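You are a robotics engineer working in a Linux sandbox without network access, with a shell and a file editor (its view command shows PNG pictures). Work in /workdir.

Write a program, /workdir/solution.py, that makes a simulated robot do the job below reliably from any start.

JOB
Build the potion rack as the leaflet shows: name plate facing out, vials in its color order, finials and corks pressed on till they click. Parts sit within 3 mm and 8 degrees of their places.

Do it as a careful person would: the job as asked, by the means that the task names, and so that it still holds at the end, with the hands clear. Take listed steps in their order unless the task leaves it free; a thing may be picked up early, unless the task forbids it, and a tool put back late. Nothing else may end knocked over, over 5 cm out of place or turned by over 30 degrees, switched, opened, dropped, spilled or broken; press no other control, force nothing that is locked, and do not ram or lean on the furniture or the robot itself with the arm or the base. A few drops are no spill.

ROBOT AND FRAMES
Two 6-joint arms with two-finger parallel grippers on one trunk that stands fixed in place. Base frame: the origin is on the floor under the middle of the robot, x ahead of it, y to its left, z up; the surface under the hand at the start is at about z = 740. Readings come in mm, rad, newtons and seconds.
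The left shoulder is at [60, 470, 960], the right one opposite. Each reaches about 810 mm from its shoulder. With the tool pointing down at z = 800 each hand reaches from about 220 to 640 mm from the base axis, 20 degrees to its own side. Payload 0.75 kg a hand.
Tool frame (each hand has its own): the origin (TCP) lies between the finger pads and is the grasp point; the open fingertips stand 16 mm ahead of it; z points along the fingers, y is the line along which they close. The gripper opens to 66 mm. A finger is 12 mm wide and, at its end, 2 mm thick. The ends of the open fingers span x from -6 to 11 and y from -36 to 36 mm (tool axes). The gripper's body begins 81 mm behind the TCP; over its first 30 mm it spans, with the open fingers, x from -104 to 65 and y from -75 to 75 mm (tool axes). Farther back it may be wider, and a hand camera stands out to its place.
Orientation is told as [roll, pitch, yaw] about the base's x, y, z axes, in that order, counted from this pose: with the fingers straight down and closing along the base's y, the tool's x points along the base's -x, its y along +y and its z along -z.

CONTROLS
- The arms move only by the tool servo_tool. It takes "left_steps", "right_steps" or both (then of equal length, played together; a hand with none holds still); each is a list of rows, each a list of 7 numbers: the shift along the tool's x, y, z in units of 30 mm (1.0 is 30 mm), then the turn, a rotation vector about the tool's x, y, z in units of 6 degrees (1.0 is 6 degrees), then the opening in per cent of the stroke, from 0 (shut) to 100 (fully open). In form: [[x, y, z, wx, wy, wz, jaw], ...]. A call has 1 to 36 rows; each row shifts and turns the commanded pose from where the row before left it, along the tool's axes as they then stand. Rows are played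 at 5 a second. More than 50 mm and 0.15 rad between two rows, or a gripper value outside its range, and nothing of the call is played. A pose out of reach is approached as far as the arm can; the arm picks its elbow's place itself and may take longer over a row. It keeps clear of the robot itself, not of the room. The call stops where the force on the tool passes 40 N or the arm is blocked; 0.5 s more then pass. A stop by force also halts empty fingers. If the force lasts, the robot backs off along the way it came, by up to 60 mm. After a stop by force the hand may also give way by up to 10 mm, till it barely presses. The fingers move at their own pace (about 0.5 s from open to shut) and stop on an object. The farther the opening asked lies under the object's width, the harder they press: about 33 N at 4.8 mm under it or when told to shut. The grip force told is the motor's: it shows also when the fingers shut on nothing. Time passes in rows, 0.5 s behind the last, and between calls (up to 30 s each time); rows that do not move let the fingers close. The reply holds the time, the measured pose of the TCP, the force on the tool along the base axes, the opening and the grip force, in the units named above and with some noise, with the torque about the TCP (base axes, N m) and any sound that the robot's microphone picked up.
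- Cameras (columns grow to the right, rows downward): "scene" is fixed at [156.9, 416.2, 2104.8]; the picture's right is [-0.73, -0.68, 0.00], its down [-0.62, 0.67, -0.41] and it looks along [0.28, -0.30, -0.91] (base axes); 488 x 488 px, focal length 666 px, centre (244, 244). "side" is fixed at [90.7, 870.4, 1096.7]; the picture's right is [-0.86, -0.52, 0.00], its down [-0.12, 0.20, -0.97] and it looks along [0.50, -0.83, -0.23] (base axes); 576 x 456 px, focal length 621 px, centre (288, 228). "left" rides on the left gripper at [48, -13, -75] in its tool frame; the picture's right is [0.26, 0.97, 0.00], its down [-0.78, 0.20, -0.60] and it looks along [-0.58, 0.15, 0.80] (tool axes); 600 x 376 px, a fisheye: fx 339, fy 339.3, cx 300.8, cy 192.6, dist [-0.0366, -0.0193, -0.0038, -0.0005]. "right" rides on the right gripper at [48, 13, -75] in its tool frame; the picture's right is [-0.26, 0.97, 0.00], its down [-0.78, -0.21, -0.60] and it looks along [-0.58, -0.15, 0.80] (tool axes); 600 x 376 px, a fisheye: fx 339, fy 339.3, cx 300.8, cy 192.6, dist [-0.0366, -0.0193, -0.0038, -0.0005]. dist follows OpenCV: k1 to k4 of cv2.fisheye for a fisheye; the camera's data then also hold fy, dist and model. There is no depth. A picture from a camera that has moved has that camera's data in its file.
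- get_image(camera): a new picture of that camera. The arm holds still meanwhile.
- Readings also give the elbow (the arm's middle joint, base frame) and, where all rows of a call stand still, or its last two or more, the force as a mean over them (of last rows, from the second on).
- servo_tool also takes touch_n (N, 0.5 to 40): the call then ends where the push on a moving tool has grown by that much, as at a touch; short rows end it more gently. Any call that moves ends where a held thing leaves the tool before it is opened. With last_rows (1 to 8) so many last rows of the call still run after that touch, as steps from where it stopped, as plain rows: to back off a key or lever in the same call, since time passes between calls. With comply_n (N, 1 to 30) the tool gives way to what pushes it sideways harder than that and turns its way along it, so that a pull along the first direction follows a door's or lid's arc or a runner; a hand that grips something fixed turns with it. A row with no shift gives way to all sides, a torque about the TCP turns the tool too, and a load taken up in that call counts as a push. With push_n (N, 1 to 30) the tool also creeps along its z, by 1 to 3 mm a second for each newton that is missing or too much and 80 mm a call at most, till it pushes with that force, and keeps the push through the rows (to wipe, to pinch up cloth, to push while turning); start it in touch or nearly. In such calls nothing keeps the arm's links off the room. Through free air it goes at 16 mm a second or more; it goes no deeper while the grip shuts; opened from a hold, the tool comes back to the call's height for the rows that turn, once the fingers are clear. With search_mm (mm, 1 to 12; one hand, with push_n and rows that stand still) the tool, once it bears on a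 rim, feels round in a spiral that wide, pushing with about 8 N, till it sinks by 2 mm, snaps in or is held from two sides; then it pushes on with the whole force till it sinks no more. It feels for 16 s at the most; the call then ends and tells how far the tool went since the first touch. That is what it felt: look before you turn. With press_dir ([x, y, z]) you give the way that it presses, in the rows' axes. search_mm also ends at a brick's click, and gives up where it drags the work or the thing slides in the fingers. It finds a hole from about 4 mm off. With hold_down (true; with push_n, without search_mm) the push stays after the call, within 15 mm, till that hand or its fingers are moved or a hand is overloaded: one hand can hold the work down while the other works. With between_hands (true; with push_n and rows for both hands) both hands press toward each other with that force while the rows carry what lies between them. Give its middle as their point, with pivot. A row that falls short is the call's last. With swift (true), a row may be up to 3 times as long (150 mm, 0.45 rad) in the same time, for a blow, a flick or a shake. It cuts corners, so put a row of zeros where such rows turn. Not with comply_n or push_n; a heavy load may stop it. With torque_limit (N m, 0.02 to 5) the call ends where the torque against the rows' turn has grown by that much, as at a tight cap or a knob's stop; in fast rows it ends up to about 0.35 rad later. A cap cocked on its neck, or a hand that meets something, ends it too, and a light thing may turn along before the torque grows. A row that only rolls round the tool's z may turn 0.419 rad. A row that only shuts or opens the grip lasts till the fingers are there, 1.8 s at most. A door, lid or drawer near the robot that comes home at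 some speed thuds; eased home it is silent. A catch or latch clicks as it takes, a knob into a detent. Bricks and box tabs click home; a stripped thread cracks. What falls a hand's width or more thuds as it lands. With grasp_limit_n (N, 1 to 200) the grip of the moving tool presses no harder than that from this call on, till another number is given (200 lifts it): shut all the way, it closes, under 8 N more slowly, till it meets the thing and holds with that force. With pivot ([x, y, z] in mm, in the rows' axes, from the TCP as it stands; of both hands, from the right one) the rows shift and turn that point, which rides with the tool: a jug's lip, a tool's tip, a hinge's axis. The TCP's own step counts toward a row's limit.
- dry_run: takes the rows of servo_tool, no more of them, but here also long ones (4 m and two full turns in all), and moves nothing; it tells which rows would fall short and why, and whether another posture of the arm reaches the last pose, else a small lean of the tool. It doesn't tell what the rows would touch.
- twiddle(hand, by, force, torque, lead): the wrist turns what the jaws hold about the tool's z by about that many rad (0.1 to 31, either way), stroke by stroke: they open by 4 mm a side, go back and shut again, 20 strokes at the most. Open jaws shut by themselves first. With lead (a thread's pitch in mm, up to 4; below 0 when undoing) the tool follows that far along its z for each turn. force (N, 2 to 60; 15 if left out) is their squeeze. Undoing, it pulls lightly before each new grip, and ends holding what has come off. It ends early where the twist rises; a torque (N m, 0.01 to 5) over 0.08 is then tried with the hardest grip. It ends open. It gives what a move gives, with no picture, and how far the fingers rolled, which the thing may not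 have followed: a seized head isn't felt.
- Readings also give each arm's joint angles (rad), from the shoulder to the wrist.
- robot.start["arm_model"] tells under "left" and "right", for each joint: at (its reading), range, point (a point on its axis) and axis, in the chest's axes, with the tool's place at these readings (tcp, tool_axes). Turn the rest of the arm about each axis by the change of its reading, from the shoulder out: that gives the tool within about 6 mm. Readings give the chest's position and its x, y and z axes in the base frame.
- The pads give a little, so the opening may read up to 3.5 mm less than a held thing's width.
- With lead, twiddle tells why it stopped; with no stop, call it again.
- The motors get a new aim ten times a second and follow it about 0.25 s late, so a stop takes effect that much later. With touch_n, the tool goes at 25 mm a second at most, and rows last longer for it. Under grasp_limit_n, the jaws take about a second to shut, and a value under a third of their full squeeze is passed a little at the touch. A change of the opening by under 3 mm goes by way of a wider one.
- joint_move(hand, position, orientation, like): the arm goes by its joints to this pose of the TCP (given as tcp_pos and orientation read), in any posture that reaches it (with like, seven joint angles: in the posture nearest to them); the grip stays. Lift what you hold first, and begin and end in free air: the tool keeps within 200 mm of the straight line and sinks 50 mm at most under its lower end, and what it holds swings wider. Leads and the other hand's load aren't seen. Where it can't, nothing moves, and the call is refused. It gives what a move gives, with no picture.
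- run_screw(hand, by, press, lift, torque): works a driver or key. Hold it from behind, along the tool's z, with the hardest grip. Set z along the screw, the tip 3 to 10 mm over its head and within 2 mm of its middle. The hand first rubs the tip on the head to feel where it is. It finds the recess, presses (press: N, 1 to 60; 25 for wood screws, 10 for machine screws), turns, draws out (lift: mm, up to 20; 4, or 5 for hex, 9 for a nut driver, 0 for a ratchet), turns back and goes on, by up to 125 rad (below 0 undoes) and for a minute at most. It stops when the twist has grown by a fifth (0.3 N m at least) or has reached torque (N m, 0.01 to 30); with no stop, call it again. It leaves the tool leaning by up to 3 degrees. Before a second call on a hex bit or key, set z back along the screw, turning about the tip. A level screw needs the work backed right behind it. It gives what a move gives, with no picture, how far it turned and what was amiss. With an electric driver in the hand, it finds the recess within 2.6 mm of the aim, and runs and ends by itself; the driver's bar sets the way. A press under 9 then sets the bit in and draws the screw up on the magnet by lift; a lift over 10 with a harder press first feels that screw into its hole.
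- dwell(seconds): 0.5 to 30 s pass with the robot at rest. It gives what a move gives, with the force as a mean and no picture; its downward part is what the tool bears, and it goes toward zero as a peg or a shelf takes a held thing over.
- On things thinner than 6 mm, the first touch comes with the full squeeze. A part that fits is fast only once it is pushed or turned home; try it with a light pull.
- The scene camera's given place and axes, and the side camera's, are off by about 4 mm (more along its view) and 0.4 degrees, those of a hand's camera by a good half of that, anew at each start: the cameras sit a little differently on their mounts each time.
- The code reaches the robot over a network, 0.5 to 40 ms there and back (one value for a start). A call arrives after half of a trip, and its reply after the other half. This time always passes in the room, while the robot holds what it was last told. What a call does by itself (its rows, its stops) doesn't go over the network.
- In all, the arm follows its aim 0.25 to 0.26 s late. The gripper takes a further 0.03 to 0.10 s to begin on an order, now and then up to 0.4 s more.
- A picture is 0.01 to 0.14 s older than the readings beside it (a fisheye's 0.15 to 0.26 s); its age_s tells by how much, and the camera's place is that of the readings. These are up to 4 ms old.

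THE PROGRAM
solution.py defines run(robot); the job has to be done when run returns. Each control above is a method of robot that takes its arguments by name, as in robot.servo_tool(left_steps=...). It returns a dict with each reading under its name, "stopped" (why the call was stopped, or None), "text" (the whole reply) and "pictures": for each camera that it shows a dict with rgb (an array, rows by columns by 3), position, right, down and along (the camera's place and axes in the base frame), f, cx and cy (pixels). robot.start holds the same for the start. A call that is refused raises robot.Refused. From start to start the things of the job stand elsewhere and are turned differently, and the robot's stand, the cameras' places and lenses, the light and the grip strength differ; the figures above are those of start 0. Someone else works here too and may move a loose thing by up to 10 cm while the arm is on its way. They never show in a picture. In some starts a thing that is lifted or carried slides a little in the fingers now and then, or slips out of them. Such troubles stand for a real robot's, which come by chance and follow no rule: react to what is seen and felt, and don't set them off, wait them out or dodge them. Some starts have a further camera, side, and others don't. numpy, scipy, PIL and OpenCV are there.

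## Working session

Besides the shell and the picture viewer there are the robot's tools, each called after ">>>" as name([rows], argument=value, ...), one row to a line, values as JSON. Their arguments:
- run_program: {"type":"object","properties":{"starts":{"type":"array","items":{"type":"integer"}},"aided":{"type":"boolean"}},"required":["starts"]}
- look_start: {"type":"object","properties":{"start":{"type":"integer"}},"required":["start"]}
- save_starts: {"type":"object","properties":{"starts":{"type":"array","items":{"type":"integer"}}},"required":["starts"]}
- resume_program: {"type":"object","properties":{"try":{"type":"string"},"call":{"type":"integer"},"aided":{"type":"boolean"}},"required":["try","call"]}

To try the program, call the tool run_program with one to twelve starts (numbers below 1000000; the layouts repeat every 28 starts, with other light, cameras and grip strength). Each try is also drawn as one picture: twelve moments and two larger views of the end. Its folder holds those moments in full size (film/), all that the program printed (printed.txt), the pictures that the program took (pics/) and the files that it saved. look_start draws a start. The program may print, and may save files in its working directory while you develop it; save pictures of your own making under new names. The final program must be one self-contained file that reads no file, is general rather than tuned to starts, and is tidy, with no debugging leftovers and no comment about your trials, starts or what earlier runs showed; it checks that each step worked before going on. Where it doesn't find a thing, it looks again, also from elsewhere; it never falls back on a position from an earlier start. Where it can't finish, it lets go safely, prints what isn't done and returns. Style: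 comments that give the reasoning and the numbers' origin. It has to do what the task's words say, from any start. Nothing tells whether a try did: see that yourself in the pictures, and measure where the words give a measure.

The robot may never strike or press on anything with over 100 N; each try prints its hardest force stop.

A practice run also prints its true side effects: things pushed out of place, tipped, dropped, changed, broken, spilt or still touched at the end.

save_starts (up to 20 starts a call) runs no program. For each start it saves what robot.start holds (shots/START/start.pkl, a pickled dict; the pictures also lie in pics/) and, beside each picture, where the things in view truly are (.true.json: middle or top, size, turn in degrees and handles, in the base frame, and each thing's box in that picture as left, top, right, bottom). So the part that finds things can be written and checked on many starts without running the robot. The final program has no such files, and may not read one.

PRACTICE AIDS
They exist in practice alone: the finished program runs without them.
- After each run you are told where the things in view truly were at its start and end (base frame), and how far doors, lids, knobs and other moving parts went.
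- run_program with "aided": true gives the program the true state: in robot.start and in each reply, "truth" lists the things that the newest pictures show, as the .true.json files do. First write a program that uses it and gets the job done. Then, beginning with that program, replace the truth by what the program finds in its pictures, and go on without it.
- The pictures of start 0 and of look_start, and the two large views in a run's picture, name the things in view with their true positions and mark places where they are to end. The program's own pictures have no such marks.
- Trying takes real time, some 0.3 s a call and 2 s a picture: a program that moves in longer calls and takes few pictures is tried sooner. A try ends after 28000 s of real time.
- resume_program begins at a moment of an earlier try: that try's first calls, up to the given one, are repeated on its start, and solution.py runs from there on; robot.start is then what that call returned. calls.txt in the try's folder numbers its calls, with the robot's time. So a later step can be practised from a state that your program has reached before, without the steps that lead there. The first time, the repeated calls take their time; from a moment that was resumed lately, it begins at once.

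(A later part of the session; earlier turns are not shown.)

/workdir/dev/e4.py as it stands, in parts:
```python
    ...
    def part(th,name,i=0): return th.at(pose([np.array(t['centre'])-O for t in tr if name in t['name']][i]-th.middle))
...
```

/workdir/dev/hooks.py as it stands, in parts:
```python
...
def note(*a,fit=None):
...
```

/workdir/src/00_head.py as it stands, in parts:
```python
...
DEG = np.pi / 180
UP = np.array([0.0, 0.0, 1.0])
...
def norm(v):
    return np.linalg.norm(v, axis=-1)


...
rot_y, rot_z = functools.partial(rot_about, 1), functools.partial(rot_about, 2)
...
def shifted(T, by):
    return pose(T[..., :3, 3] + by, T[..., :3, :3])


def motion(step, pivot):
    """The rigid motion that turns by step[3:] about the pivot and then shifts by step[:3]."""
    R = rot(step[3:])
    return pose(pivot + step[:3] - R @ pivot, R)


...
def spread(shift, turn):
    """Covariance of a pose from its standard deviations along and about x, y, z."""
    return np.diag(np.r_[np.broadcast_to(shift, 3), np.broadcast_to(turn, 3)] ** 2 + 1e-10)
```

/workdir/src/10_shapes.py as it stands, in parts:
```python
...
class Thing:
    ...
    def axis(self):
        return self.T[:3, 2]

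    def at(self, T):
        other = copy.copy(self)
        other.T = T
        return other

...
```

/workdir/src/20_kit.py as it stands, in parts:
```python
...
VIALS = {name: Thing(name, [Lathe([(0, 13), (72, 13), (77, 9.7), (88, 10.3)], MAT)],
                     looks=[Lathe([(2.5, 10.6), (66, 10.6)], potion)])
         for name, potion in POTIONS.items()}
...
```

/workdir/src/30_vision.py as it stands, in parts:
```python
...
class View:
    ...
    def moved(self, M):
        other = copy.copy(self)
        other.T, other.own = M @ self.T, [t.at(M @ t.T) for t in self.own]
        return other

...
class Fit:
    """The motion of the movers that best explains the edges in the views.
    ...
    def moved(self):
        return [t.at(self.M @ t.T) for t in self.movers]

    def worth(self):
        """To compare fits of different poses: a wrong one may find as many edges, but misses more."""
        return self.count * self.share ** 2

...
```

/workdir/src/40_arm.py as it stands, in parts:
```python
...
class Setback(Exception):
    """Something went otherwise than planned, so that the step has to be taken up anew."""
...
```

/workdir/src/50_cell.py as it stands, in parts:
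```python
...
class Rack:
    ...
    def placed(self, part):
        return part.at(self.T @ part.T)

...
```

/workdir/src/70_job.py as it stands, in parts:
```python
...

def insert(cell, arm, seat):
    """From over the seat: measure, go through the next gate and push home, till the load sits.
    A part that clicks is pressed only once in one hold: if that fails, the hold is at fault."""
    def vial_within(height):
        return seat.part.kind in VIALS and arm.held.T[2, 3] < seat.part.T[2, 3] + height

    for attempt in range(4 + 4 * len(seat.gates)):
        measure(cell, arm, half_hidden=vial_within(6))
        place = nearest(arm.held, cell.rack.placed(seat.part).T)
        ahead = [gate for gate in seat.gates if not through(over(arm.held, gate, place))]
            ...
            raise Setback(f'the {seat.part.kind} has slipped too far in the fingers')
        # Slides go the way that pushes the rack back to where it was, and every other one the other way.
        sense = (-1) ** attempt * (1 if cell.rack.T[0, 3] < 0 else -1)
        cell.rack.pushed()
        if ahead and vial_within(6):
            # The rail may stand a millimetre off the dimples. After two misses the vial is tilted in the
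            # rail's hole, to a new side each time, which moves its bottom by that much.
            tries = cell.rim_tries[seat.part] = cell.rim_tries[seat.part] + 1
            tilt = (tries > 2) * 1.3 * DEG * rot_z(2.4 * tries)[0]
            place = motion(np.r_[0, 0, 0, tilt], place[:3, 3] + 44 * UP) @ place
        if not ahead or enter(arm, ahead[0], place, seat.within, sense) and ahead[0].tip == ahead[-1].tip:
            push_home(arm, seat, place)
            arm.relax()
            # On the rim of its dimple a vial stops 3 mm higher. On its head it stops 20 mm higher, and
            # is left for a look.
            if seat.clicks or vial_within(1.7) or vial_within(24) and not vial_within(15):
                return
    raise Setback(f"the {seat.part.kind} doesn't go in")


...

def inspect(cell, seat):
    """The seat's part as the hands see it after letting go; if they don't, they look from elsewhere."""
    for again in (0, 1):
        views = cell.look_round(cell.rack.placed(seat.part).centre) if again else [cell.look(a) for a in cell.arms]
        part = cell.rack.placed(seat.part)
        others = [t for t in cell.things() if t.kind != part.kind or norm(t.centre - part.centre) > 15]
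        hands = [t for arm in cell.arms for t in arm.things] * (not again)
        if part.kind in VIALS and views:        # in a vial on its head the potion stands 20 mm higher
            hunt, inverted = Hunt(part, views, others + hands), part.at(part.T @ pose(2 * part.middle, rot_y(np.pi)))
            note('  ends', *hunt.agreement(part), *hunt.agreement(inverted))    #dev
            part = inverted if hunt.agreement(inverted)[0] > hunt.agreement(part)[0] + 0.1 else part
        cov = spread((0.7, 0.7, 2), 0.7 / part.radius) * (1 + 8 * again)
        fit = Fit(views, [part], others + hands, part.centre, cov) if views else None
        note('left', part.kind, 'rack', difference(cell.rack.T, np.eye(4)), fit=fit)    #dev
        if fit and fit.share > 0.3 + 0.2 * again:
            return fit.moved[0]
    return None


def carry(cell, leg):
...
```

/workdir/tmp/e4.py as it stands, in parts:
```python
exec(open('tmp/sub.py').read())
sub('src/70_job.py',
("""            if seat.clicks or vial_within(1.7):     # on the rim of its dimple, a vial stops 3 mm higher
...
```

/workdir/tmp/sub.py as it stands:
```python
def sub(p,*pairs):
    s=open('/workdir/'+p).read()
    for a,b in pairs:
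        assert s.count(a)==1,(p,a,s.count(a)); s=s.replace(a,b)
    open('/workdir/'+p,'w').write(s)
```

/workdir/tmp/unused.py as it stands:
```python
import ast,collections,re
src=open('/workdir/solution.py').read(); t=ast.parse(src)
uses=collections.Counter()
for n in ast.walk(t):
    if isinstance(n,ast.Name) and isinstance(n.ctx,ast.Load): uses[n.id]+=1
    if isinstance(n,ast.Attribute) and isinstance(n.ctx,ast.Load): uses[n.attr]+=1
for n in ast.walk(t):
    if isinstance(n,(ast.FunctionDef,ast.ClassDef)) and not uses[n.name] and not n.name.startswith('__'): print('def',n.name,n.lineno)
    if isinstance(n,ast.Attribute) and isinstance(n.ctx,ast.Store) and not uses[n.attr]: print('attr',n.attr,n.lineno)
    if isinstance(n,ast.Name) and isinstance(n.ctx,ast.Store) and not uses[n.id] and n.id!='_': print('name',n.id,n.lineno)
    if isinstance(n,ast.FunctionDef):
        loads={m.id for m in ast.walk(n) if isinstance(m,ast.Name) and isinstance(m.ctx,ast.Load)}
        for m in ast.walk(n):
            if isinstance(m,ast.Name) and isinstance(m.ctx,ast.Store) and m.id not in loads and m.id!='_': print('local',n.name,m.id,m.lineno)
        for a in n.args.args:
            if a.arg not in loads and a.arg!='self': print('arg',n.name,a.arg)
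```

```bash
cd /workdir; cat > tmp/e1.py <<'E'
exec(open('tmp/sub.py').read())
sub('src/70_job.py',
('''        fit = Fit(views, [part], others + hands, part.centre, cov) if views else None
''','''        fit = Fit(views, [part], others + hands, part.centre, cov) if views else None
        if fit and part.kind in VIALS and part.axis[2] > 0:
            leaning = on_rim(views, part, others + hands)
            note('  leaning', fit=leaning)    #dev
            if leaning.worth() > fit.worth() and leaning.moved[0].T[2, 3] > part.T[2, 3] + 1.6:
                fit = leaning
'''),
('''def inspect(cell, seat):
''','''def on_rim(views, vial, scenery):
    """The best fit of a vial that has missed its dimple: it stands 2 to 3 mm high and leans by 5 to 8 degrees."""
    guesses = [vial.at(shifted(tilted(vial.T, 6, side * DEG), 2 * UP)) for side in range(0, 360, 45)]
    return max((Fit(views, [guess], scenery, vial.centre, spread((0.5, 0.5, 1), 2 * DEG)) for guess in guesses),
               key=Fit.worth)


def inspect(cell, seat):
'''),
('''            tilt = (tries > 2) * 1.3 * DEG * rot_z(2.4 * tries)[0]
            place = motion(np.r_[0, 0, 0, tilt], place[:3, 3] + 44 * UP) @ place
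''','''            place = tilted(place, 1.3 * (tries > 2), 2.4 * tries)
'''),
('''def insert(cell, arm, seat):
''','''def tilted(place, degrees, side):
    """A vial's place, tilted in the rail's hole, which is 44 mm over its bottom."""
    return motion(np.r_[0, 0, 0, degrees * DEG * rot_z(side)[0]], place[:3, 3] + 44 * UP) @ place


def insert(cell, arm, seat):
'''),
('''    raise Setback(f"the {seat.part.kind} doesn't go in")
''','''    if seat.part.kind == 'cork':        # its vial may stand on the rim after all, and is seated anew
        vial = min(cell.rack.built, key=lambda part: norm(part.centre - seat.part.centre) + 99 * (part.kind not in VIALS))
        cell.rack.built.remove(vial)
        cell.loose.append(vial.at(shifted(cell.rack.placed(vial).T, 1.5 * UP)))
    raise Setback(f"the {seat.part.kind} doesn't go in")
'''))
sub('src/70_job.py',
('''        vial = min(cell.rack.built, key=lambda part: norm(part.centre - seat.part.centre) + 99 * (part.kind not in VIALS))
''','''        vial = next(t for t in cell.rack.built if t.kind in VIALS and t.T[1, 3] == seat.part.T[1, 3])
'''))
E
python3 tmp/e1.py; sed -n '/^class Thing/,/^def /p' src/10_shapes.py | head -50; sed -n 50,72p src/50_cell.py; cat tmp/build.py
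```

```text
class Thing:
    """Shapes at a pose T. `looks` is what the cameras see of it, where that differs (glass)."""

    def __init__(self, kind, shapes, T=np.eye(4), looks=None):
        self.kind, self.shapes, self.T = kind, shapes, T
        self.looks = shapes if looks is None else looks
        self.material = self.looks[0].material
        self.corners = np.vstack([s.corners for s in shapes])
        self.middle = (self.corners.min(0) + self.corners.max(0)) / 2
        self.radius = norm(self.corners - self.middle).max()

    @property
    def centre(self):
        return apply(self.T, self.middle)

    @property
    def axis(self):
        return self.T[:3, 2]

    def at(self, T):
        other = copy.copy(self)
        other.T = T
        return other

    def distance(self, points):
        local = apply(inverse(self.T), points)
        return np.min([s.distance(local) for s in self.shapes], 0)


def gaps(points, things, far=25.0):
class Rack:
    """The base with the parts that are `built` onto it, in its own frame. It only lies on the mat
    and slides under a push of 5 to 10 N, so its pose T is followed in every picture."""

    def __init__(self):
        self.T, self.built, self.doubt = np.eye(4), [], spread((1, 1, 0), (0, 0, 0.3 * DEG))

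    def placed(self, part):
        return part.at(self.T @ part.T)

    @property
    def base(self):
        return self.placed(BASE)

    @property
    def things(self):
        return [self.placed(part) for part in (BASE, *self.built)]

    def pushed(self):
        self.doubt = self.doubt + spread((2.5, 2.5, 0), (0, 0, 0.8 * DEG))


class Cell:
import glob,sys
out=''.join(open(f).read() for f in sorted(glob.glob('/workdir/src/*.py')))
if sys.argv[1]=='final': out=''.join(l for l in out.splitlines(True) if not l.rstrip().endswith('#dev'))
else: out+='\n\nDEV=dict(%s)\n'%sys.argv[1]+open('/workdir/dev/hooks.py').read()+''.join(open(f).read() for f in sys.argv[2:])
compile(out,'solution.py','exec'); open('/workdir/solution.py','w').write(out); print(len(out.splitlines()),'lines')
```

```bash
cd /workdir; python3 tmp/build.py "resume=('032_start223',512),setbacks=6"; awk 'length>120' src/*.py | grep -v '#dev'
```

```text
2373 lines
```

>>> resume_program(try="032_start223", call=512, aided=true)

```text
start 223: the program ran to its end; ended at 1370 s after 248 calls; force stops 0; side effects: none; picture: runs/033_start223/film.png
truly, at the start (base frame, mm): name plate middle [570.0, -220.0, 771.0], turned -90.0 degrees; rack rail middle [600.0, 10.0, 765.0], turned -90.0 degrees; turned post middle [354.0, -16.0, 784.0], turned 7.0 degrees; turned post middle [361.0, 187.0, 784.0], turned 47.0 degrees; red vial middle [363.0, 33.0, 795.0], turned -94.0 degrees; yellow vial middle [291.0, 15.0, 784.0], turned 18.0 degrees; green vial middle [389.0, 341.0, 784.0], turned 28.0 degrees; blue vial middle [644.0, 282.0, 795.0], turned -19.0 degrees; purple vial middle [326.0, 331.0, 784.0], turned 119.0 degrees; acorn finial middle [460.0, -256.0,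 766.0], turned 46.0 degrees; acorn finial middle [382.0, -83.0, 766.0], turned 150.0 degrees; cork stopper middle [307.0, -228.0, 752.0], turned 167.0 degrees; cork stopper middle [548.0, -142.0, 763.0], turned -17.0 degrees; cork stopper middle [544.0, -55.0, 763.0], turned 49.0 degrees; cork stopper middle [350.0, -371.0, 750.0], turned -175.0 degrees; cork stopper middle [625.0, -278.0, 763.0], turned 163.0 degrees
truly, at the end (base frame, mm): name plate middle [440.0, -14.0, 779.0], turned -90.0 degrees; rack rail middle [481.0, -14.0, 809.0], turned -90.0 degrees; turned post middle [480.0, -136.0, 791.0], turned 67.0 degrees; turned post middle [481.0, 109.0, 791.0], turned -12.0 degrees; red vial middle [480.0, 72.0, 809.0], turned 127.0 degrees; yellow vial middle [481.0, 29.0, 809.0], turned -102.0 degrees; green vial middle [481.0, -15.0, 809.0], turned -82.0 degrees; blue vial middle [480.0, -56.0, 809.0], turned -105.0 degrees; purple vial middle [480.0, -99.0, 809.0], turned -70.0 degrees; acorn finial middle [481.0, 109.0, 829.0], turned 18.0 degrees; acorn finial middle [480.0, -136.0, 829.0], turned 13.0 degrees; cork stopper middle [480.0, -99.0, 855.0], turned 6.0 degrees; cork stopper middle [481.0, -15.0, 855.0], turned -57.0 degrees; cork stopper middle [480.0, 72.0, 855.0], turned 164.0 degrees; cork stopper middle [481.0, 29.0, 855.0], turned -31.0 degrees; cork stopper middle [480.0, -56.0, 855.0], turned -169.0 degrees
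corks: the cork doesn't go in
built 16 calls 760 sim 1370 real 666 (robot 597) cpu 64
```

```bash
cd /workdir; grep -v -E 'look|TEXT' runs/033_start223/log.txt | awk '/SETBACK/{p=1} p' | cut -c1-165 | head -32
```

```text
 603  1080 !! SETBACK the cork doesn't go in
 612  1108 measure cork 2 fit#9 [609, 612] share 0.73 n 49 [-0.2 -0.9 0.2 | 0.4 -0.1 -0.0] in hand [0.7 -0.0 31.7]
 612  1108 is [-0.2 -0.5 8.6 | 0.5 -0.1 0.0] True | est-true [-0.2 -0.6 -0.4] tilt 4
 615  1113 set [1.4 -1.0 0.3 | -0.1 -0.3 -0.0] [3.7 4.3 0.9] | est-true [-0.5 -0.1 0.3] tilt 3
 618  1117    recovered; lost []
 618  1117 == PLAN blue [0.5 -41.8 811.5] tilt 0 right cost 0.2 pick [0.4 -45.9 839.0] h88 t7 put [-0.1 -45.5 837.5] h86 t7 SEAT 1.9s
 621  1127 confirm blue fit#10 [621] share 0.20 n 9 [0.7 -0.1 0.0 | -0.0 -0.0 -0.0] | est-true [0.2 -1.9 0.5] tilt 9
 622  1130 at [0.9 -0.2 -1.4 | 0.1 -0.1 0.2]
 623  1131 gripped 24.80 | est-true [0.9 -1.8 0.3] tilt 9
 630  1139 measure blue 2 fit#11 [627, 630] share 0.76 n 73 [-0.5 4.6 -0.2 | -9.1 1.2 -0.1] in hand [-10.3 -1.5 68.8]
 630  1139 is [-0.3 -5.0 2.2 | -9.0 1.4 -0.0] rack [0.6 1.1 0.0 | 0.0 -0.0 -0.2] | est-true [0.2 -0.0 0.7] tilt 9
 633  1144 hover [-0.5 0.0 -1.0 | 0.3 0.3 -1.0]
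 634  1145 dip [-0.0 -1.8 -3.4] [-2.8 -2.9 4.3] True
 635  1147 down [1.2 -0.7 -0.2 | 0.1 0.1 -0.5] [7.4 6.4 -1.5]
 636  1148 press 3 [0.9 -0.9 -0.5 | -0.0 0.1 -0.2] [-0.4 -0.2 5.6]
 643  1154   ends 0.85 1.28 0.75 1.14
 643  1154   leaning fit#12 [641, 643] share 0.86 n 84 [-0.2 -0.1 -2.6 | -3.7 -3.5 0.0]
 643  1154 left blue rack [0.7 0.8 0.0 | 0.0 -0.0 -0.2] fit#13 [641, 643] share 0.83 n 85 [-0.3 -0.0 -0.7 | -0.1 -0.1 0.0] | est-true [-0.8 -0.2 0.3] tilt 0
 643  1154 == PLAN cork [-112.5 -1.1 763.0] tilt 0 left cost 0.7 pick [-109.0 0.9 783.0] h-149 t7 put [-0.9 90.5 876.0] h-64 t7 SEAT 2.7s
 647  1168 confirm cork fit#14 [647] share 0.85 n 28 [0.8 0.5 0.0 | -0.0 0.0 -0.0] | est-true [0.2 0.4 0.0] tilt 0
 648  1170 at [0.6 -1.0 0.8 | -0.1 -0.1 0.2]
 649  1172 gripped 19.40 | est-true [-0.1 0.5 -2.0] tilt 0
 656  1186 measure cork 2 fit#15 [653, 656] share 0.95 n 58 [0.1 -0.6 3.5 | -1.1 -0.4 -0.0] in hand [2.4 0.2 28.4]
 656  1186 is [0.7 -1.0 23.1 | -1.1 -0.3 -0.0] rack [0.8 0.8 0.0 | 0.0 -0.0 -0.2] | est-true [0.8 -0.0 0.1] tilt 1
 658  1189 hover [-0.1 0.6 -1.0 | 0.2 -0.1 -3.7]
 659  1191 dip [-0.1 0.7 -5.3] [-5.1 4.0 -0.5] True
 660  1192 down [-0.9 0.4 -1.3 | 0.1 0.3 0.2] [-4.0 2.5 3.3]
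 667  1198 left cork rack [0.7 0.7 0.0 | 0.0 -0.0 -0.2] fit#16 [665, 667] share 0.80 n 41 [-0.6 0.3 -0.9 | 0.1 0.4 -0.0] | est-true [0.3 0.0 0.1] tilt 0
 667  1198 == PLAN cork [144.8 -263.6 763.0] tilt 0 right cost 0.8 pick [142.1 -266.7 783.0] h49 t7 put [-0.4 -46.4 876.0] h76 t7 SEAT 1.6s
 671  1212 confirm cork fit#17 [671] share 0.75 n 21 [0.5 0.2 0.0 | 0.0 -0.0 0.0] | est-true [0.3 -0.4 0.0] tilt 0
 672  1215 at [-0.2 1.1 -1.2 | 0.1 0.2 0.3]
 673  1216 gripped 19.50 | est-true [0.2 -0.5 -1.7] tilt 0
```

```bash
cd /workdir; python3 tmp/build.py final; awk 'length>120' solution.py; python3 tmp/unused.py; grep -n -i -E "note\(|#dev|truth|open\(|pickle|trouble\(" solution.py; cp solution.py tmp/final_034.py; rm -rf src_bak9; cp -r src src_bak9
```

```text
2240 lines
def run 2229
arg edges eye
1058:        self.note(robot.start)
1071:    def note(self, reply):
1146:            arm.note(rested)
1202:                self.note(self.robot.servo_tool(**{self.side + '_steps': rows[first:first + 36]}))
1205:            self.other.note(self.reply)         # a resting arm creeps, by a few mm in all
```

>>> run_program(starts=[224,225,226,227,228,229,230,231,232,233,234,235])

```text
start 224: the program ran to its end; ended at 1199 s after 664 calls; force stops 0; side effects: none; picture: runs/034_start224/film.png
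truly, at the start (base frame, mm): name plate middle [620.0, -170.0, 771.0], turned -90.0 degrees; rack rail middle [650.0, 60.0, 765.0], turned -90.0 degrees; turned post middle [352.0, 252.0, 773.0], turned -112.0 degrees; turned post middle [357.0, 133.0, 773.0], turned -174.0 degrees; red vial middle [349.0, 191.0, 784.0], turned 125.0 degrees; yellow vial middle [519.0, 406.0, 784.0], turned 137.0 degrees; green vial middle [425.0, 255.0, 795.0], turned -118.0 degrees; blue vial middle [738.0, 368.0, 784.0], turned 3.0 degrees; purple vial middle [587.0, 270.0, 795.0], turned 144.0 degrees; acorn finial middle [663.0, -292.0, 766.0], turned -139.0 degrees; acorn finial middle [445.0, 20.0, 766.0], turned -132.0 degrees; cork stopper middle [336.0, -182.0, 752.0], turned 169.0 degrees; cork stopper middle [561.0, -294.0, 763.0], turned 18.0 degrees; cork stopper middle [419.0, -330.0, 752.0], turned -39.0 degrees; cork stopper middle [341.0, -47.0, 752.0], turned -42.0 degrees; cork stopper middle [562.0, -195.0, 763.0], turned -64.0 degrees
truly, at the end (base frame, mm): name plate middle [490.0, 35.0, 779.0], turned -89.0 degrees; rack rail middle [530.0, 34.0, 809.0], turned -89.0 degrees; turned post middle [531.0, -87.0, 791.0], turned -76.0 degrees; turned post middle [529.0, 157.0, 791.0], turned 101.0 degrees; red vial middle [530.0, 120.0, 809.0], turned 13.0 degrees; yellow vial middle [529.0, 77.0, 809.0], turned 1.0 degrees; green vial middle [529.0, 35.0, 809.0], turned 102.0 degrees; blue vial middle [530.0, -9.0, 809.0], turned -124.0 degrees; purple vial middle [530.0, -52.0, 809.0], turned 79.0 degrees; acorn finial middle [531.0, -87.0, 829.0], turned -142.0 degrees; acorn finial middle [529.0, 157.0, 829.0], turned 119.0 degrees; cork stopper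 middle [529.0, 77.0, 855.0], turned -5.0 degrees; cork stopper middle [530.0, -9.0, 855.0], turned 23.0 degrees; cork stopper middle [529.0, 35.0, 855.0], turned -28.0 degrees; cork stopper middle [530.0, 120.0, 855.0], turned -122.0 degrees; cork stopper middle [530.0, -52.0, 855.0], turned -96.0 degrees
blue vial: the blue is no longer where it was
The rack is built.

start 225: the program ran to its end; ended at 1647 s after 857 calls; force stops 1, the hardest at 40 N; side effects: none; picture: runs/034_start225/film.png
truly, at the start (base frame, mm): name plate middle [520.0, -170.0, 771.0], turned -90.0 degrees; rack rail middle [550.0, 60.0, 765.0], turned -90.0 degrees; turned post middle [425.0, 396.0, 773.0], turned -155.0 degrees; turned post middle [611.0, 355.0, 773.0], turned -87.0 degrees; red vial middle [332.0, 278.0, 795.0], turned -51.0 degrees; yellow vial middle [252.0, 221.0, 784.0], turned 146.0 degrees; green vial middle [479.0, 261.0, 795.0], turned -57.0 degrees; blue vial middle [326.0, 424.0, 784.0], turned 174.0 degrees; purple vial middle [316.0, 190.0, 795.0], turned -101.0 degrees; acorn finial middle [317.0, -114.0, 766.0], turned 35.0 degrees; acorn finial middle [626.0, -153.0, 752.0], turned 95.0 degrees; cork stopper middle [296.0, -278.0, 763.0], turned -49.0 degrees; cork stopper middle [329.0, 26.0, 763.0], turned 24.0 degrees; cork stopper middle [611.0, -179.0, 752.0], turned 173.0 degrees; cork stopper middle [236.0, -157.0, 752.0], turned -124.0 degrees; cork stopper middle [464.0, -344.0, 752.0], turned 81.0 degrees
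truly, at the end (base frame, mm): name plate middle [389.0, 42.0, 779.0], turned -91.0 degrees; rack rail middle [428.0, 42.0, 809.0], turned -91.0 degrees; turned post middle [430.0, 164.0, 791.0], turned 125.0 degrees; turned post middle [427.0, -80.0, 791.0], turned 167.0 degrees; red vial middle [429.0, 128.0, 809.0], turned 169.0 degrees; yellow vial middle [430.0, 85.0, 809.0], turned -3.0 degrees; green vial middle [429.0, 42.0, 809.0], turned 9.0 degrees; blue vial middle [428.0, -2.0, 809.0], turned 33.0 degrees; purple vial middle [426.0, -44.0, 809.0], turned 8.0 degrees; acorn finial middle [427.0, -80.0, 829.0], turned 22.0 degrees; acorn finial middle [430.0, 164.0, 830.0], turned 68.0 degrees; cork stopper middle [429.0, 42.0, 855.0], turned -54.0 degrees; cork stopper middle [430.0, 85.0, 855.0], turned 29.0 degrees; cork stopper middle [426.0, -44.0, 855.0], turned 66.0 degrees; cork stopper middle [429.0, 128.0, 855.0], turned -133.0 degrees; cork stopper middle [428.0, -2.0, 855.0], turned 78.0 degrees
purple vial: the purple has slipped too far in the fingers
purple vial: the purple is no longer where it was
last look: a part has come off the rack
The rack is built.

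start 226: the program ran to its end; ended at 1224 s after 691 calls; force stops 0; side effects: none; picture: runs/034_start226/film.png
truly, at the start (base frame, mm): name plate middle [570.0, -220.0, 771.0], turned -90.0 degrees; rack rail middle [600.0, 10.0, 765.0], turned -90.0 degrees; turned post middle [365.0, -126.0, 784.0], turned 97.0 degrees; turned post middle [517.0, 162.0, 784.0], turned 6.0 degrees; red vial middle [696.0, 237.0, 784.0], turned -104.0 degrees; yellow vial middle [547.0, 332.0, 792.0], turned 53.0 degrees; green vial middle [415.0, 352.0, 784.0], turned 101.0 degrees; blue vial middle [291.0, -30.0, 784.0], turned 157.0 degrees; purple vial middle [475.0, 237.0, 795.0], turned 20.0 degrees; acorn finial middle [340.0, -167.0, 766.0], turned -107.0 degrees; acorn finial middle [613.0, -243.0, 766.0], turned -178.0 degrees; cork stopper middle [350.0, 14.0, 763.0], turned 70.0 degrees; cork stopper middle [702.0, -283.0, 752.0], turned -74.0 degrees; cork stopper middle [657.0, -224.0, 752.0], turned 113.0 degrees; cork stopper middle [514.0, -361.0, 752.0], turned 95.0 degrees; cork stopper middle [658.0, -317.0, 752.0], turned -115.0 degrees
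truly, at the end (base frame, mm): name plate middle [440.0, -12.0, 779.0], turned -90.0 degrees; rack rail middle [480.0, -13.0, 809.0], turned -90.0 degrees; turned post middle [480.0, -134.0, 791.0], turned 43.0 degrees; turned post middle [479.0, 110.0, 791.0], turned -97.0 degrees; red vial middle [479.0, 74.0, 809.0], turned -146.0 degrees; yellow vial middle [478.0, 30.0, 809.0], turned -100.0 degrees; green vial middle [479.0, -13.0, 809.0], turned -22.0 degrees; blue vial middle [480.0, -56.0, 809.0], turned 142.0 degrees; purple vial middle [480.0, -99.0, 809.0], turned -14.0 degrees; acorn finial middle [480.0, -134.0, 829.0], turned -174.0 degrees; acorn finial middle [479.0, 110.0, 829.0], turned 100.0 degrees; cork stopper middle [479.0, 74.0, 855.0], turned -42.0 degrees; cork stopper middle [478.0, 30.0, 855.0], turned -34.0 degrees; cork stopper middle [479.0, -13.0, 855.0], turned 142.0 degrees; cork stopper middle [480.0, -99.0, 855.0], turned 47.0 degrees; cork stopper middle [480.0, -56.0, 855.0], turned -98.0 degrees
finials: the finial was not caught
green vial: the green isn't home yet
The rack is built.

start 227: the program ran to its end; ended at 1268 s after 700 calls; force stops 0; side effects: none; picture: runs/034_start227/film.png
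truly, at the start (base frame, mm): name plate middle [520.0, -170.0, 771.0], turned -90.0 degrees; rack rail middle [550.0, 60.0, 765.0], turned -90.0 degrees; turned post middle [321.0, 375.0, 773.0], turned 119.0 degrees; turned post middle [604.0, 344.0, 773.0], turned 115.0 degrees; red vial middle [248.0, 118.0, 784.0], turned 34.0 degrees; yellow vial middle [500.0, 172.0, 795.0], turned -18.0 degrees; green vial middle [292.0, 210.0, 795.0], turned 106.0 degrees; blue vial middle [252.0, 58.0, 784.0], turned -18.0 degrees; purple vial middle [563.0, 269.0, 795.0], turned 102.0 degrees; acorn finial middle [282.0, -52.0, 766.0], turned -45.0 degrees; acorn finial middle [625.0, -233.0, 755.0], turned -148.0 degrees; cork stopper middle [584.0, -136.0, 763.0], turned -117.0 degrees; cork stopper middle [575.0, -293.0, 763.0], turned -128.0 degrees; cork stopper middle [269.0, -315.0, 752.0], turned -143.0 degrees; cork stopper middle [280.0, -154.0, 763.0], turned -56.0 degrees; cork stopper middle [400.0, -311.0, 752.0], turned -120.0 degrees
truly, at the end (base frame, mm): name plate middle [391.0, 36.0, 779.0], turned -90.0 degrees; rack rail middle [430.0, 36.0, 809.0], turned -90.0 degrees; turned post middle [431.0, -86.0, 791.0], turned 33.0 degrees; turned post middle [430.0, 158.0, 791.0], turned 61.0 degrees; red vial middle [430.0, 123.0, 809.0], turned 51.0 degrees; yellow vial middle [431.0, 78.0, 809.0], turned -9.0 degrees; green vial middle [431.0, 37.0, 809.0], turned -50.0 degrees; blue vial middle [430.0, -7.0, 809.0], turned -1.0 degrees; purple vial middle [430.0, -49.0, 809.0], turned -25.0 degrees; acorn finial middle [430.0, 158.0, 829.0], turned -171.0 degrees; acorn finial middle [431.0, -86.0, 829.0], turned -41.0 degrees; cork stopper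 middle [430.0, -7.0, 855.0], turned -153.0 degrees; cork stopper middle [430.0, 123.0, 855.0], turned -83.0 degrees; cork stopper middle [431.0, 78.0, 855.0], turned -179.0 degrees; cork stopper middle [431.0, 37.0, 855.0], turned 0.0 degrees; cork stopper middle [430.0, -49.0, 855.0], turned -174.0 degrees
red vial: the red can't be seen in the hand
blue vial: the blue isn't home yet
blue vial: the blue isn't home yet
The rack is built.

start 228: the program ran to its end; ended at 1273 s after 691 calls; force stops 0; side effects: none; picture: runs/034_start228/film.png
truly, at the start (base frame, mm): name plate middle [570.0, -170.0, 771.0], turned -90.0 degrees; rack rail middle [600.0, 60.0, 765.0], turned -90.0 degrees; turned post middle [361.0, -24.0, 784.0], turned 49.0 degrees; turned post middle [699.0, 314.0, 773.0], turned 104.0 degrees; red vial middle [541.0, 237.0, 795.0], turned -102.0 degrees; yellow vial middle [415.0, 215.0, 795.0], turned -16.0 degrees; green vial middle [476.0, 206.0, 795.0], turned -70.0 degrees; blue vial middle [311.0, 370.0, 784.0], turned 80.0 degrees; purple vial middle [297.0, 291.0, 784.0], turned -54.0 degrees; acorn finial middle [607.0, -212.0, 766.0], turned 101.0 degrees; acorn finial middle [338.0, -118.0, 766.0], turned 61.0 degrees; cork stopper middle [387.0, -62.0, 763.0], turned -7.0 degrees; cork stopper middle [440.0, -144.0, 763.0], turned 118.0 degrees; cork stopper middle [552.0, -77.0, 763.0], turned 6.0 degrees; cork stopper middle [395.0, -177.0, 763.0], turned 12.0 degrees; cork stopper middle [600.0, -122.0, 763.0], turned 117.0 degrees
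truly, at the end (base frame, mm): name plate middle [441.0, 37.0, 779.0], turned -90.0 degrees; rack rail middle [481.0, 36.0, 809.0], turned -90.0 degrees; turned post middle [482.0, 158.0, 791.0], turned 103.0 degrees; turned post middle [481.0, -86.0, 791.0], turned 37.0 degrees; red vial middle [481.0, 122.0, 809.0], turned 145.0 degrees; yellow vial middle [481.0, 80.0, 809.0], turned -149.0 degrees; green vial middle [481.0, 35.0, 809.0], turned 97.0 degrees; blue vial middle [481.0, -8.0, 809.0], turned -55.0 degrees; purple vial middle [481.0, -51.0, 809.0], turned 151.0 degrees; acorn finial middle [482.0, 158.0, 829.0], turned 76.0 degrees; acorn finial middle [481.0, -86.0, 829.0], turned 5.0 degrees; cork stopper middle [481.0, 122.0, 855.0], turned -100.0 degrees; cork stopper middle [481.0, 35.0, 855.0], turned 120.0 degrees; cork stopper middle [481.0, 80.0, 855.0], turned -28.0 degrees; cork stopper middle [481.0, -51.0, 855.0], turned -44.0 degrees; cork stopper middle [481.0, -8.0, 855.0], turned 87.0 degrees
red vial: the red isn't home yet
purple vial: the purple has slipped too far in the fingers
The rack is built.

start 229: the program ran to its end; ended at 1282 s after 705 calls; force stops 0; side effects: none; picture: runs/034_start229/film.png
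truly, at the start (base frame, mm): name plate middle [620.0, -270.0, 771.0], turned -90.0 degrees; rack rail middle [650.0, -40.0, 765.0], turned -90.0 degrees; turned post middle [367.0, -49.0, 773.0], turned 99.0 degrees; turned post middle [345.0, 127.0, 773.0], turned 166.0 degrees; red vial middle [638.0, 145.0, 795.0], turned 72.0 degrees; yellow vial middle [361.0, 207.0, 784.0], turned 75.0 degrees; green vial middle [559.0, 315.0, 753.0], turned 2.0 degrees; blue vial middle [498.0, 321.0, 753.0], turned -2.0 degrees; purple vial middle [395.0, 309.0, 784.0], turned 107.0 degrees; acorn finial middle [433.0, -29.0, 766.0], turned 134.0 degrees; acorn finial middle [420.0, -214.0, 766.0], turned -68.0 degrees; cork stopper middle [487.0, -430.0, 752.0], turned 121.0 degrees; cork stopper middle [342.0, -117.0, 752.0], turned -118.0 degrees; cork stopper middle [378.0, -276.0, 763.0], turned 65.0 degrees; cork stopper middle [569.0, -443.0, 752.0], turned -89.0 degrees; cork stopper middle [600.0, -190.0, 763.0], turned -70.0 degrees
truly, at the end (base frame, mm): name plate middle [490.0, -63.0, 779.0], turned -90.0 degrees; rack rail middle [530.0, -63.0, 809.0], turned -90.0 degrees; turned post middle [531.0, -185.0, 791.0], turned 57.0 degrees; turned post middle [529.0, 59.0, 791.0], turned 57.0 degrees; red vial middle [530.0, 23.0, 809.0], turned 35.0 degrees; yellow vial middle [530.0, -20.0, 809.0], turned 161.0 degrees; green vial middle [530.0, -64.0, 809.0], turned -30.0 degrees; blue vial middle [531.0, -106.0, 809.0], turned -158.0 degrees; purple vial middle [531.0, -149.0, 809.0], turned -123.0 degrees; acorn finial middle [529.0, 59.0, 829.0], turned 159.0 degrees; acorn finial middle [531.0, -185.0, 829.0], turned 133.0 degrees; cork stopper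 middle [531.0, -149.0, 855.0], turned 77.0 degrees; cork stopper middle [530.0, -64.0, 855.0], turned -128.0 degrees; cork stopper middle [531.0, -106.0, 855.0], turned 11.0 degrees; cork stopper middle [530.0, -20.0, 855.0], turned -47.0 degrees; cork stopper middle [530.0, 23.0, 855.0], turned -104.0 degrees
finials: the finial is no longer where it was
The rack is built.

start 230: the program ran to its end; ended at 1122 s after 620 calls; force stops 0; side effects: none; picture: runs/034_start230/film.png
truly, at the start (base frame, mm): name plate middle [620.0, -270.0, 771.0], turned -90.0 degrees; rack rail middle [650.0, -40.0, 765.0], turned -90.0 degrees; turned post middle [385.0, 44.0, 784.0], turned 45.0 degrees; turned post middle [344.0, 167.0, 773.0], turned 61.0 degrees; red vial middle [665.0, 153.0, 795.0], turned -33.0 degrees; yellow vial middle [425.0, 82.0, 795.0], turned 177.0 degrees; green vial middle [466.0, 298.0, 784.0], turned 125.0 degrees; blue vial middle [401.0, 188.0, 795.0], turned -70.0 degrees; purple vial middle [436.0, -99.0, 795.0], turned 96.0 degrees; acorn finial middle [527.0, -315.0, 766.0], turned 27.0 degrees; acorn finial middle [670.0, -276.0, 766.0], turned -135.0 degrees; cork stopper middle [338.0, -77.0, 752.0], turned 19.0 degrees; cork stopper middle [336.0, -161.0, 752.0], turned -4.0 degrees; cork stopper middle [749.0, -371.0, 752.0], turned 78.0 degrees; cork stopper middle [557.0, -416.0, 752.0], turned 176.0 degrees; cork stopper middle [584.0, -274.0, 763.0], turned -130.0 degrees
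truly, at the end (base frame, mm): name plate middle [489.0, -63.0, 779.0], turned -89.0 degrees; rack rail middle [529.0, -63.0, 809.0], turned -90.0 degrees; turned post middle [530.0, -185.0, 791.0], turned -46.0 degrees; turned post middle [527.0, 59.0, 791.0], turned -11.0 degrees; red vial middle [528.0, 23.0, 809.0], turned -80.0 degrees; yellow vial middle [529.0, -20.0, 809.0], turned 167.0 degrees; green vial middle [529.0, -62.0, 809.0], turned 50.0 degrees; blue vial middle [528.0, -106.0, 809.0], turned -26.0 degrees; purple vial middle [529.0, -148.0, 809.0], turned 138.0 degrees; acorn finial middle [530.0, -185.0, 829.0], turned -20.0 degrees; acorn finial middle [527.0, 59.0, 829.0], turned -149.0 degrees; cork stopper middle [529.0, -62.0, 855.0], turned 3.0 degrees; cork stopper middle [529.0, -20.0, 855.0], turned -38.0 degrees; cork stopper middle [528.0, 23.0, 855.0], turned 156.0 degrees; cork stopper middle [528.0, -106.0, 855.0], turned 124.0 degrees; cork stopper middle [529.0, -148.0, 855.0], turned -106.0 degrees
green vial: the green isn't home yet
The rack is built.

start 231: the program ran to its end; ended at 1223 s after 667 calls; force stops 0; side effects: none; picture: runs/034_start231/film.png
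truly, at the start (base frame, mm): name plate middle [570.0, -170.0, 771.0], turned -90.0 degrees; rack rail middle [600.0, 60.0, 765.0], turned -90.0 degrees; turned post middle [401.0, 185.0, 784.0], turned 92.0 degrees; turned post middle [303.0, 182.0, 773.0], turned 102.0 degrees; red vial middle [687.0, 315.0, 784.0], turned -125.0 degrees; yellow vial middle [455.0, 411.0, 784.0], turned 107.0 degrees; green vial middle [392.0, 362.0, 795.0], turned 167.0 degrees; blue vial middle [690.0, 202.0, 777.0], turned -65.0 degrees; purple vial middle [605.0, 240.0, 795.0], turned 163.0 degrees; acorn finial middle [339.0, -105.0, 766.0], turned 163.0 degrees; acorn finial middle [659.0, -155.0, 755.0], turned 119.0 degrees; cork stopper middle [349.0, 88.0, 763.0], turned -170.0 degrees; cork stopper middle [403.0, -313.0, 752.0], turned 88.0 degrees; cork stopper middle [626.0, -206.0, 763.0], turned -35.0 degrees; cork stopper middle [507.0, -220.0, 763.0], turned -178.0 degrees; cork stopper middle [575.0, -290.0, 763.0], turned 38.0 degrees
truly, at the end (base frame, mm): name plate middle [440.0, 35.0, 779.0], turned -90.0 degrees; rack rail middle [480.0, 35.0, 809.0], turned -90.0 degrees; turned post middle [480.0, 157.0, 791.0], turned 11.0 degrees; turned post middle [480.0, -86.0, 791.0], turned 34.0 degrees; red vial middle [480.0, 121.0, 809.0], turned 146.0 degrees; yellow vial middle [479.0, 78.0, 809.0], turned -38.0 degrees; green vial middle [479.0, 35.0, 809.0], turned 46.0 degrees; blue vial middle [480.0, -8.0, 809.0], turned 43.0 degrees; purple vial middle [480.0, -51.0, 809.0], turned 148.0 degrees; acorn finial middle [480.0, -86.0, 829.0], turned 117.0 degrees; acorn finial middle [480.0, 157.0, 829.0], turned 119.0 degrees; cork stopper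 middle [480.0, 121.0, 855.0], turned -17.0 degrees; cork stopper middle [479.0, 35.0, 855.0], turned 69.0 degrees; cork stopper middle [480.0, -51.0, 855.0], turned -1.0 degrees; cork stopper middle [480.0, -8.0, 855.0], turned -164.0 degrees; cork stopper middle [479.0, 78.0, 855.0], turned 118.0 degrees
The rack is built.

start 232: the program ran to its end; ended at 1184 s after 642 calls; force stops 0; side effects: none; picture: runs/034_start232/film.png
truly, at the start (base frame, mm): name plate middle [570.0, -220.0, 771.0], turned -90.0 degrees; rack rail middle [600.0, 10.0, 765.0], turned -90.0 degrees; turned post middle [337.0, 202.0, 784.0], turned 27.0 degrees; turned post middle [393.0, 46.0, 784.0], turned 47.0 degrees; red vial middle [556.0, 233.0, 795.0], turned 81.0 degrees; yellow vial middle [382.0, -20.0, 795.0], turned 177.0 degrees; green vial middle [609.0, 180.0, 795.0], turned -23.0 degrees; blue vial middle [688.0, 260.0, 784.0], turned -165.0 degrees; purple vial middle [299.0, 243.0, 784.0], turned 98.0 degrees; acorn finial middle [317.0, -388.0, 755.0], turned -88.0 degrees; acorn finial middle [429.0, -332.0, 766.0], turned -29.0 degrees; cork stopper middle [500.0, -385.0, 752.0], turned -123.0 degrees; cork stopper middle [327.0, -336.0, 763.0], turned 16.0 degrees; cork stopper middle [428.0, -381.0, 752.0], turned 51.0 degrees; cork stopper middle [313.0, -72.0, 752.0], turned -59.0 degrees; cork stopper middle [359.0, -139.0, 763.0], turned 113.0 degrees
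truly, at the end (base frame, mm): name plate middle [440.0, -15.0, 779.0], turned -90.0 degrees; rack rail middle [480.0, -16.0, 809.0], turned -90.0 degrees; turned post middle [480.0, -137.0, 791.0], turned -28.0 degrees; turned post middle [480.0, 106.0, 791.0], turned -13.0 degrees; red vial middle [479.0, 71.0, 809.0], turned -20.0 degrees; yellow vial middle [480.0, 27.0, 809.0], turned 90.0 degrees; green vial middle [480.0, -16.0, 809.0], turned -128.0 degrees; blue vial middle [480.0, -59.0, 809.0], turned 79.0 degrees; purple vial middle [481.0, -101.0, 809.0], turned 118.0 degrees; acorn finial middle [480.0, -137.0, 829.0], turned -130.0 degrees; acorn finial middle [480.0, 106.0, 829.0], turned -40.0 degrees; cork stopper middle [480.0, 27.0, 855.0], turned 75.0 degrees; cork stopper middle [480.0, -59.0, 855.0], turned -5.0 degrees; cork stopper middle [481.0, -101.0, 855.0], turned -160.0 degrees; cork stopper middle [479.0, 71.0, 855.0], turned -130.0 degrees; cork stopper middle [480.0, -16.0, 855.0], turned 103.0 degrees
The rack is built.

start 233: the program ran to its end; ended at 1490 s after 792 calls; force stops 0; side effects: none; picture: runs/034_start233/film.png
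truly, at the start (base frame, mm): name plate middle [520.0, -170.0, 771.0], turned -90.0 degrees; rack rail middle [550.0, 60.0, 765.0], turned -90.0 degrees; turned post middle [307.0, 393.0, 773.0], turned -143.0 degrees; turned post middle [315.0, 239.0, 784.0], turned -89.0 degrees; red vial middle [565.0, 234.0, 795.0], turned -170.0 degrees; yellow vial middle [456.0, 399.0, 784.0], turned -170.0 degrees; green vial middle [629.0, 272.0, 784.0], turned 180.0 degrees; blue vial middle [508.0, 280.0, 795.0], turned 119.0 degrees; purple vial middle [258.0, 211.0, 784.0], turned 140.0 degrees; acorn finial middle [621.0, -250.0, 752.0], turned -95.0 degrees; acorn finial middle [357.0, -319.0, 755.0], turned 30.0 degrees; cork stopper middle [407.0, -334.0, 752.0], turned 82.0 degrees; cork stopper middle [245.0, -213.0, 752.0], turned -176.0 degrees; cork stopper middle [608.0, -175.0, 750.0], turned -156.0 degrees; cork stopper middle [468.0, -147.0, 763.0], turned -132.0 degrees; cork stopper middle [554.0, -136.0, 763.0], turned 110.0 degrees
truly, at the end (base frame, mm): name plate middle [390.0, 36.0, 779.0], turned -90.0 degrees; rack rail middle [430.0, 36.0, 809.0], turned -90.0 degrees; turned post middle [430.0, -86.0, 791.0], turned 103.0 degrees; turned post middle [430.0, 158.0, 791.0], turned -170.0 degrees; red vial middle [431.0, 122.0, 809.0], turned -112.0 degrees; yellow vial middle [430.0, 78.0, 809.0], turned -114.0 degrees; green vial middle [430.0, 35.0, 809.0], turned 126.0 degrees; blue vial middle [430.0, -8.0, 809.0], turned -4.0 degrees; purple vial middle [429.0, -50.0, 809.0], turned 15.0 degrees; acorn finial middle [430.0, 158.0, 829.0], turned 19.0 degrees; acorn finial middle [430.0, -86.0, 829.0], turned 98.0 degrees; cork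 stopper middle [430.0, 78.0, 855.0], turned 170.0 degrees; cork stopper middle [430.0, 35.0, 855.0], turned 145.0 degrees; cork stopper middle [431.0, 122.0, 855.0], turned 19.0 degrees; cork stopper middle [430.0, -8.0, 855.0], turned -174.0 degrees; cork stopper middle [429.0, -50.0, 855.0], turned 46.0 degrees
finials: the finial was not caught
yellow vial: the yellow isn't home yet
corks: the cork was not caught
The rack is built.

start 234: the program ran to its end; ended at 1159 s after 609 calls; force stops 0; side effects: none; picture: runs/034_start234/film.png
truly, at the start (base frame, mm): name plate middle [570.0, -170.0, 771.0], turned -90.0 degrees; rack rail middle [600.0, 60.0, 765.0], turned -90.0 degrees; turned post middle [313.0, 188.0, 773.0], turned 98.0 degrees; turned post middle [319.0, 239.0, 773.0], turned 54.0 degrees; red vial middle [331.0, 134.0, 795.0], turned 45.0 degrees; yellow vial middle [330.0, 60.0, 795.0], turned 148.0 degrees; green vial middle [676.0, 342.0, 784.0], turned 37.0 degrees; blue vial middle [308.0, 301.0, 784.0], turned -157.0 degrees; purple vial middle [380.0, 27.0, 795.0], turned -108.0 degrees; acorn finial middle [474.0, -214.0, 766.0], turned -135.0 degrees; acorn finial middle [448.0, -328.0, 755.0], turned -133.0 degrees; cork stopper middle [512.0, -166.0, 763.0], turned -150.0 degrees; cork stopper middle [350.0, -170.0, 763.0], turned -109.0 degrees; cork stopper middle [348.0, -110.0, 763.0], turned 58.0 degrees; cork stopper middle [376.0, -51.0, 763.0], turned 112.0 degrees; cork stopper middle [682.0, -112.0, 752.0], turned -100.0 degrees
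truly, at the end (base frame, mm): name plate middle [440.0, 36.0, 779.0], turned -90.0 degrees; rack rail middle [480.0, 36.0, 809.0], turned -90.0 degrees; turned post middle [479.0, -86.0, 791.0], turned -173.0 degrees; turned post middle [480.0, 158.0, 791.0], turned -7.0 degrees; red vial middle [478.0, 122.0, 809.0], turned -57.0 degrees; yellow vial middle [479.0, 79.0, 809.0], turned 40.0 degrees; green vial middle [479.0, 36.0, 809.0], turned -53.0 degrees; blue vial middle [480.0, -8.0, 809.0], turned 78.0 degrees; purple vial middle [479.0, -50.0, 809.0], turned -80.0 degrees; acorn finial middle [480.0, 158.0, 829.0], turned -143.0 degrees; acorn finial middle [479.0, -86.0, 829.0], turned 60.0 degrees; cork stopper middle [480.0, -8.0, 855.0], turned -174.0 degrees; cork stopper middle [479.0, -50.0, 855.0], turned -106.0 degrees; cork stopper middle [479.0, 79.0, 855.0], turned 156.0 degrees; cork stopper middle [478.0, 122.0, 855.0], turned 154.0 degrees; cork stopper middle [479.0, 36.0, 855.0], turned 148.0 degrees
The rack is built.

start 235: the program ran to its end; ended at 1187 s after 638 calls; force stops 0; side effects: none; picture: runs/034_start235/film.png
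truly, at the start (base frame, mm): name plate middle [570.0, -270.0, 771.0], turned -90.0 degrees; rack rail middle [600.0, -40.0, 765.0], turned -90.0 degrees; turned post middle [359.0, 147.0, 784.0], turned 89.0 degrees; turned post middle [543.0, -51.0, 784.0], turned 95.0 degrees; red vial middle [435.0, 319.0, 784.0], turned 93.0 degrees; yellow vial middle [303.0, -66.0, 784.0], turned 44.0 degrees; green vial middle [434.0, 279.0, 784.0], turned -86.0 degrees; blue vial middle [452.0, 186.0, 795.0], turned -119.0 degrees; purple vial middle [619.0, 167.0, 795.0], turned -118.0 degrees; acorn finial middle [601.0, -270.0, 766.0], turned 110.0 degrees; acorn finial middle [529.0, -274.0, 766.0], turned 28.0 degrees; cork stopper middle [402.0, -171.0, 763.0], turned 80.0 degrees; cork stopper middle [312.0, -204.0, 752.0], turned -43.0 degrees; cork stopper middle [314.0, -372.0, 752.0], turned 178.0 degrees; cork stopper middle [401.0, -235.0, 763.0], turned -155.0 degrees; cork stopper middle [507.0, -455.0, 752.0], turned 41.0 degrees
truly, at the end (base frame, mm): name plate middle [440.0, -65.0, 779.0], turned -91.0 degrees; rack rail middle [480.0, -65.0, 809.0], turned -90.0 degrees; turned post middle [480.0, 57.0, 791.0], turned 25.0 degrees; turned post middle [480.0, -187.0, 791.0], turned -38.0 degrees; red vial middle [481.0, 21.0, 809.0], turned -32.0 degrees; yellow vial middle [480.0, -22.0, 809.0], turned 75.0 degrees; green vial middle [480.0, -65.0, 809.0], turned 138.0 degrees; blue vial middle [479.0, -108.0, 809.0], turned 29.0 degrees; purple vial middle [479.0, -151.0, 809.0], turned -54.0 degrees; acorn finial middle [480.0, 57.0, 829.0], turned 151.0 degrees; acorn finial middle [480.0, -187.0, 829.0], turned -101.0 degrees; cork stopper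 middle [480.0, -22.0, 855.0], turned 124.0 degrees; cork stopper middle [481.0, 21.0, 855.0], turned -127.0 degrees; cork stopper middle [480.0, -65.0, 855.0], turned -152.0 degrees; cork stopper middle [479.0, -151.0, 855.0], turned -156.0 degrees; cork stopper middle [479.0, -108.0, 855.0], turned -15.0 degrees
purple vial: the purple is no longer where it was
The rack is built.
```

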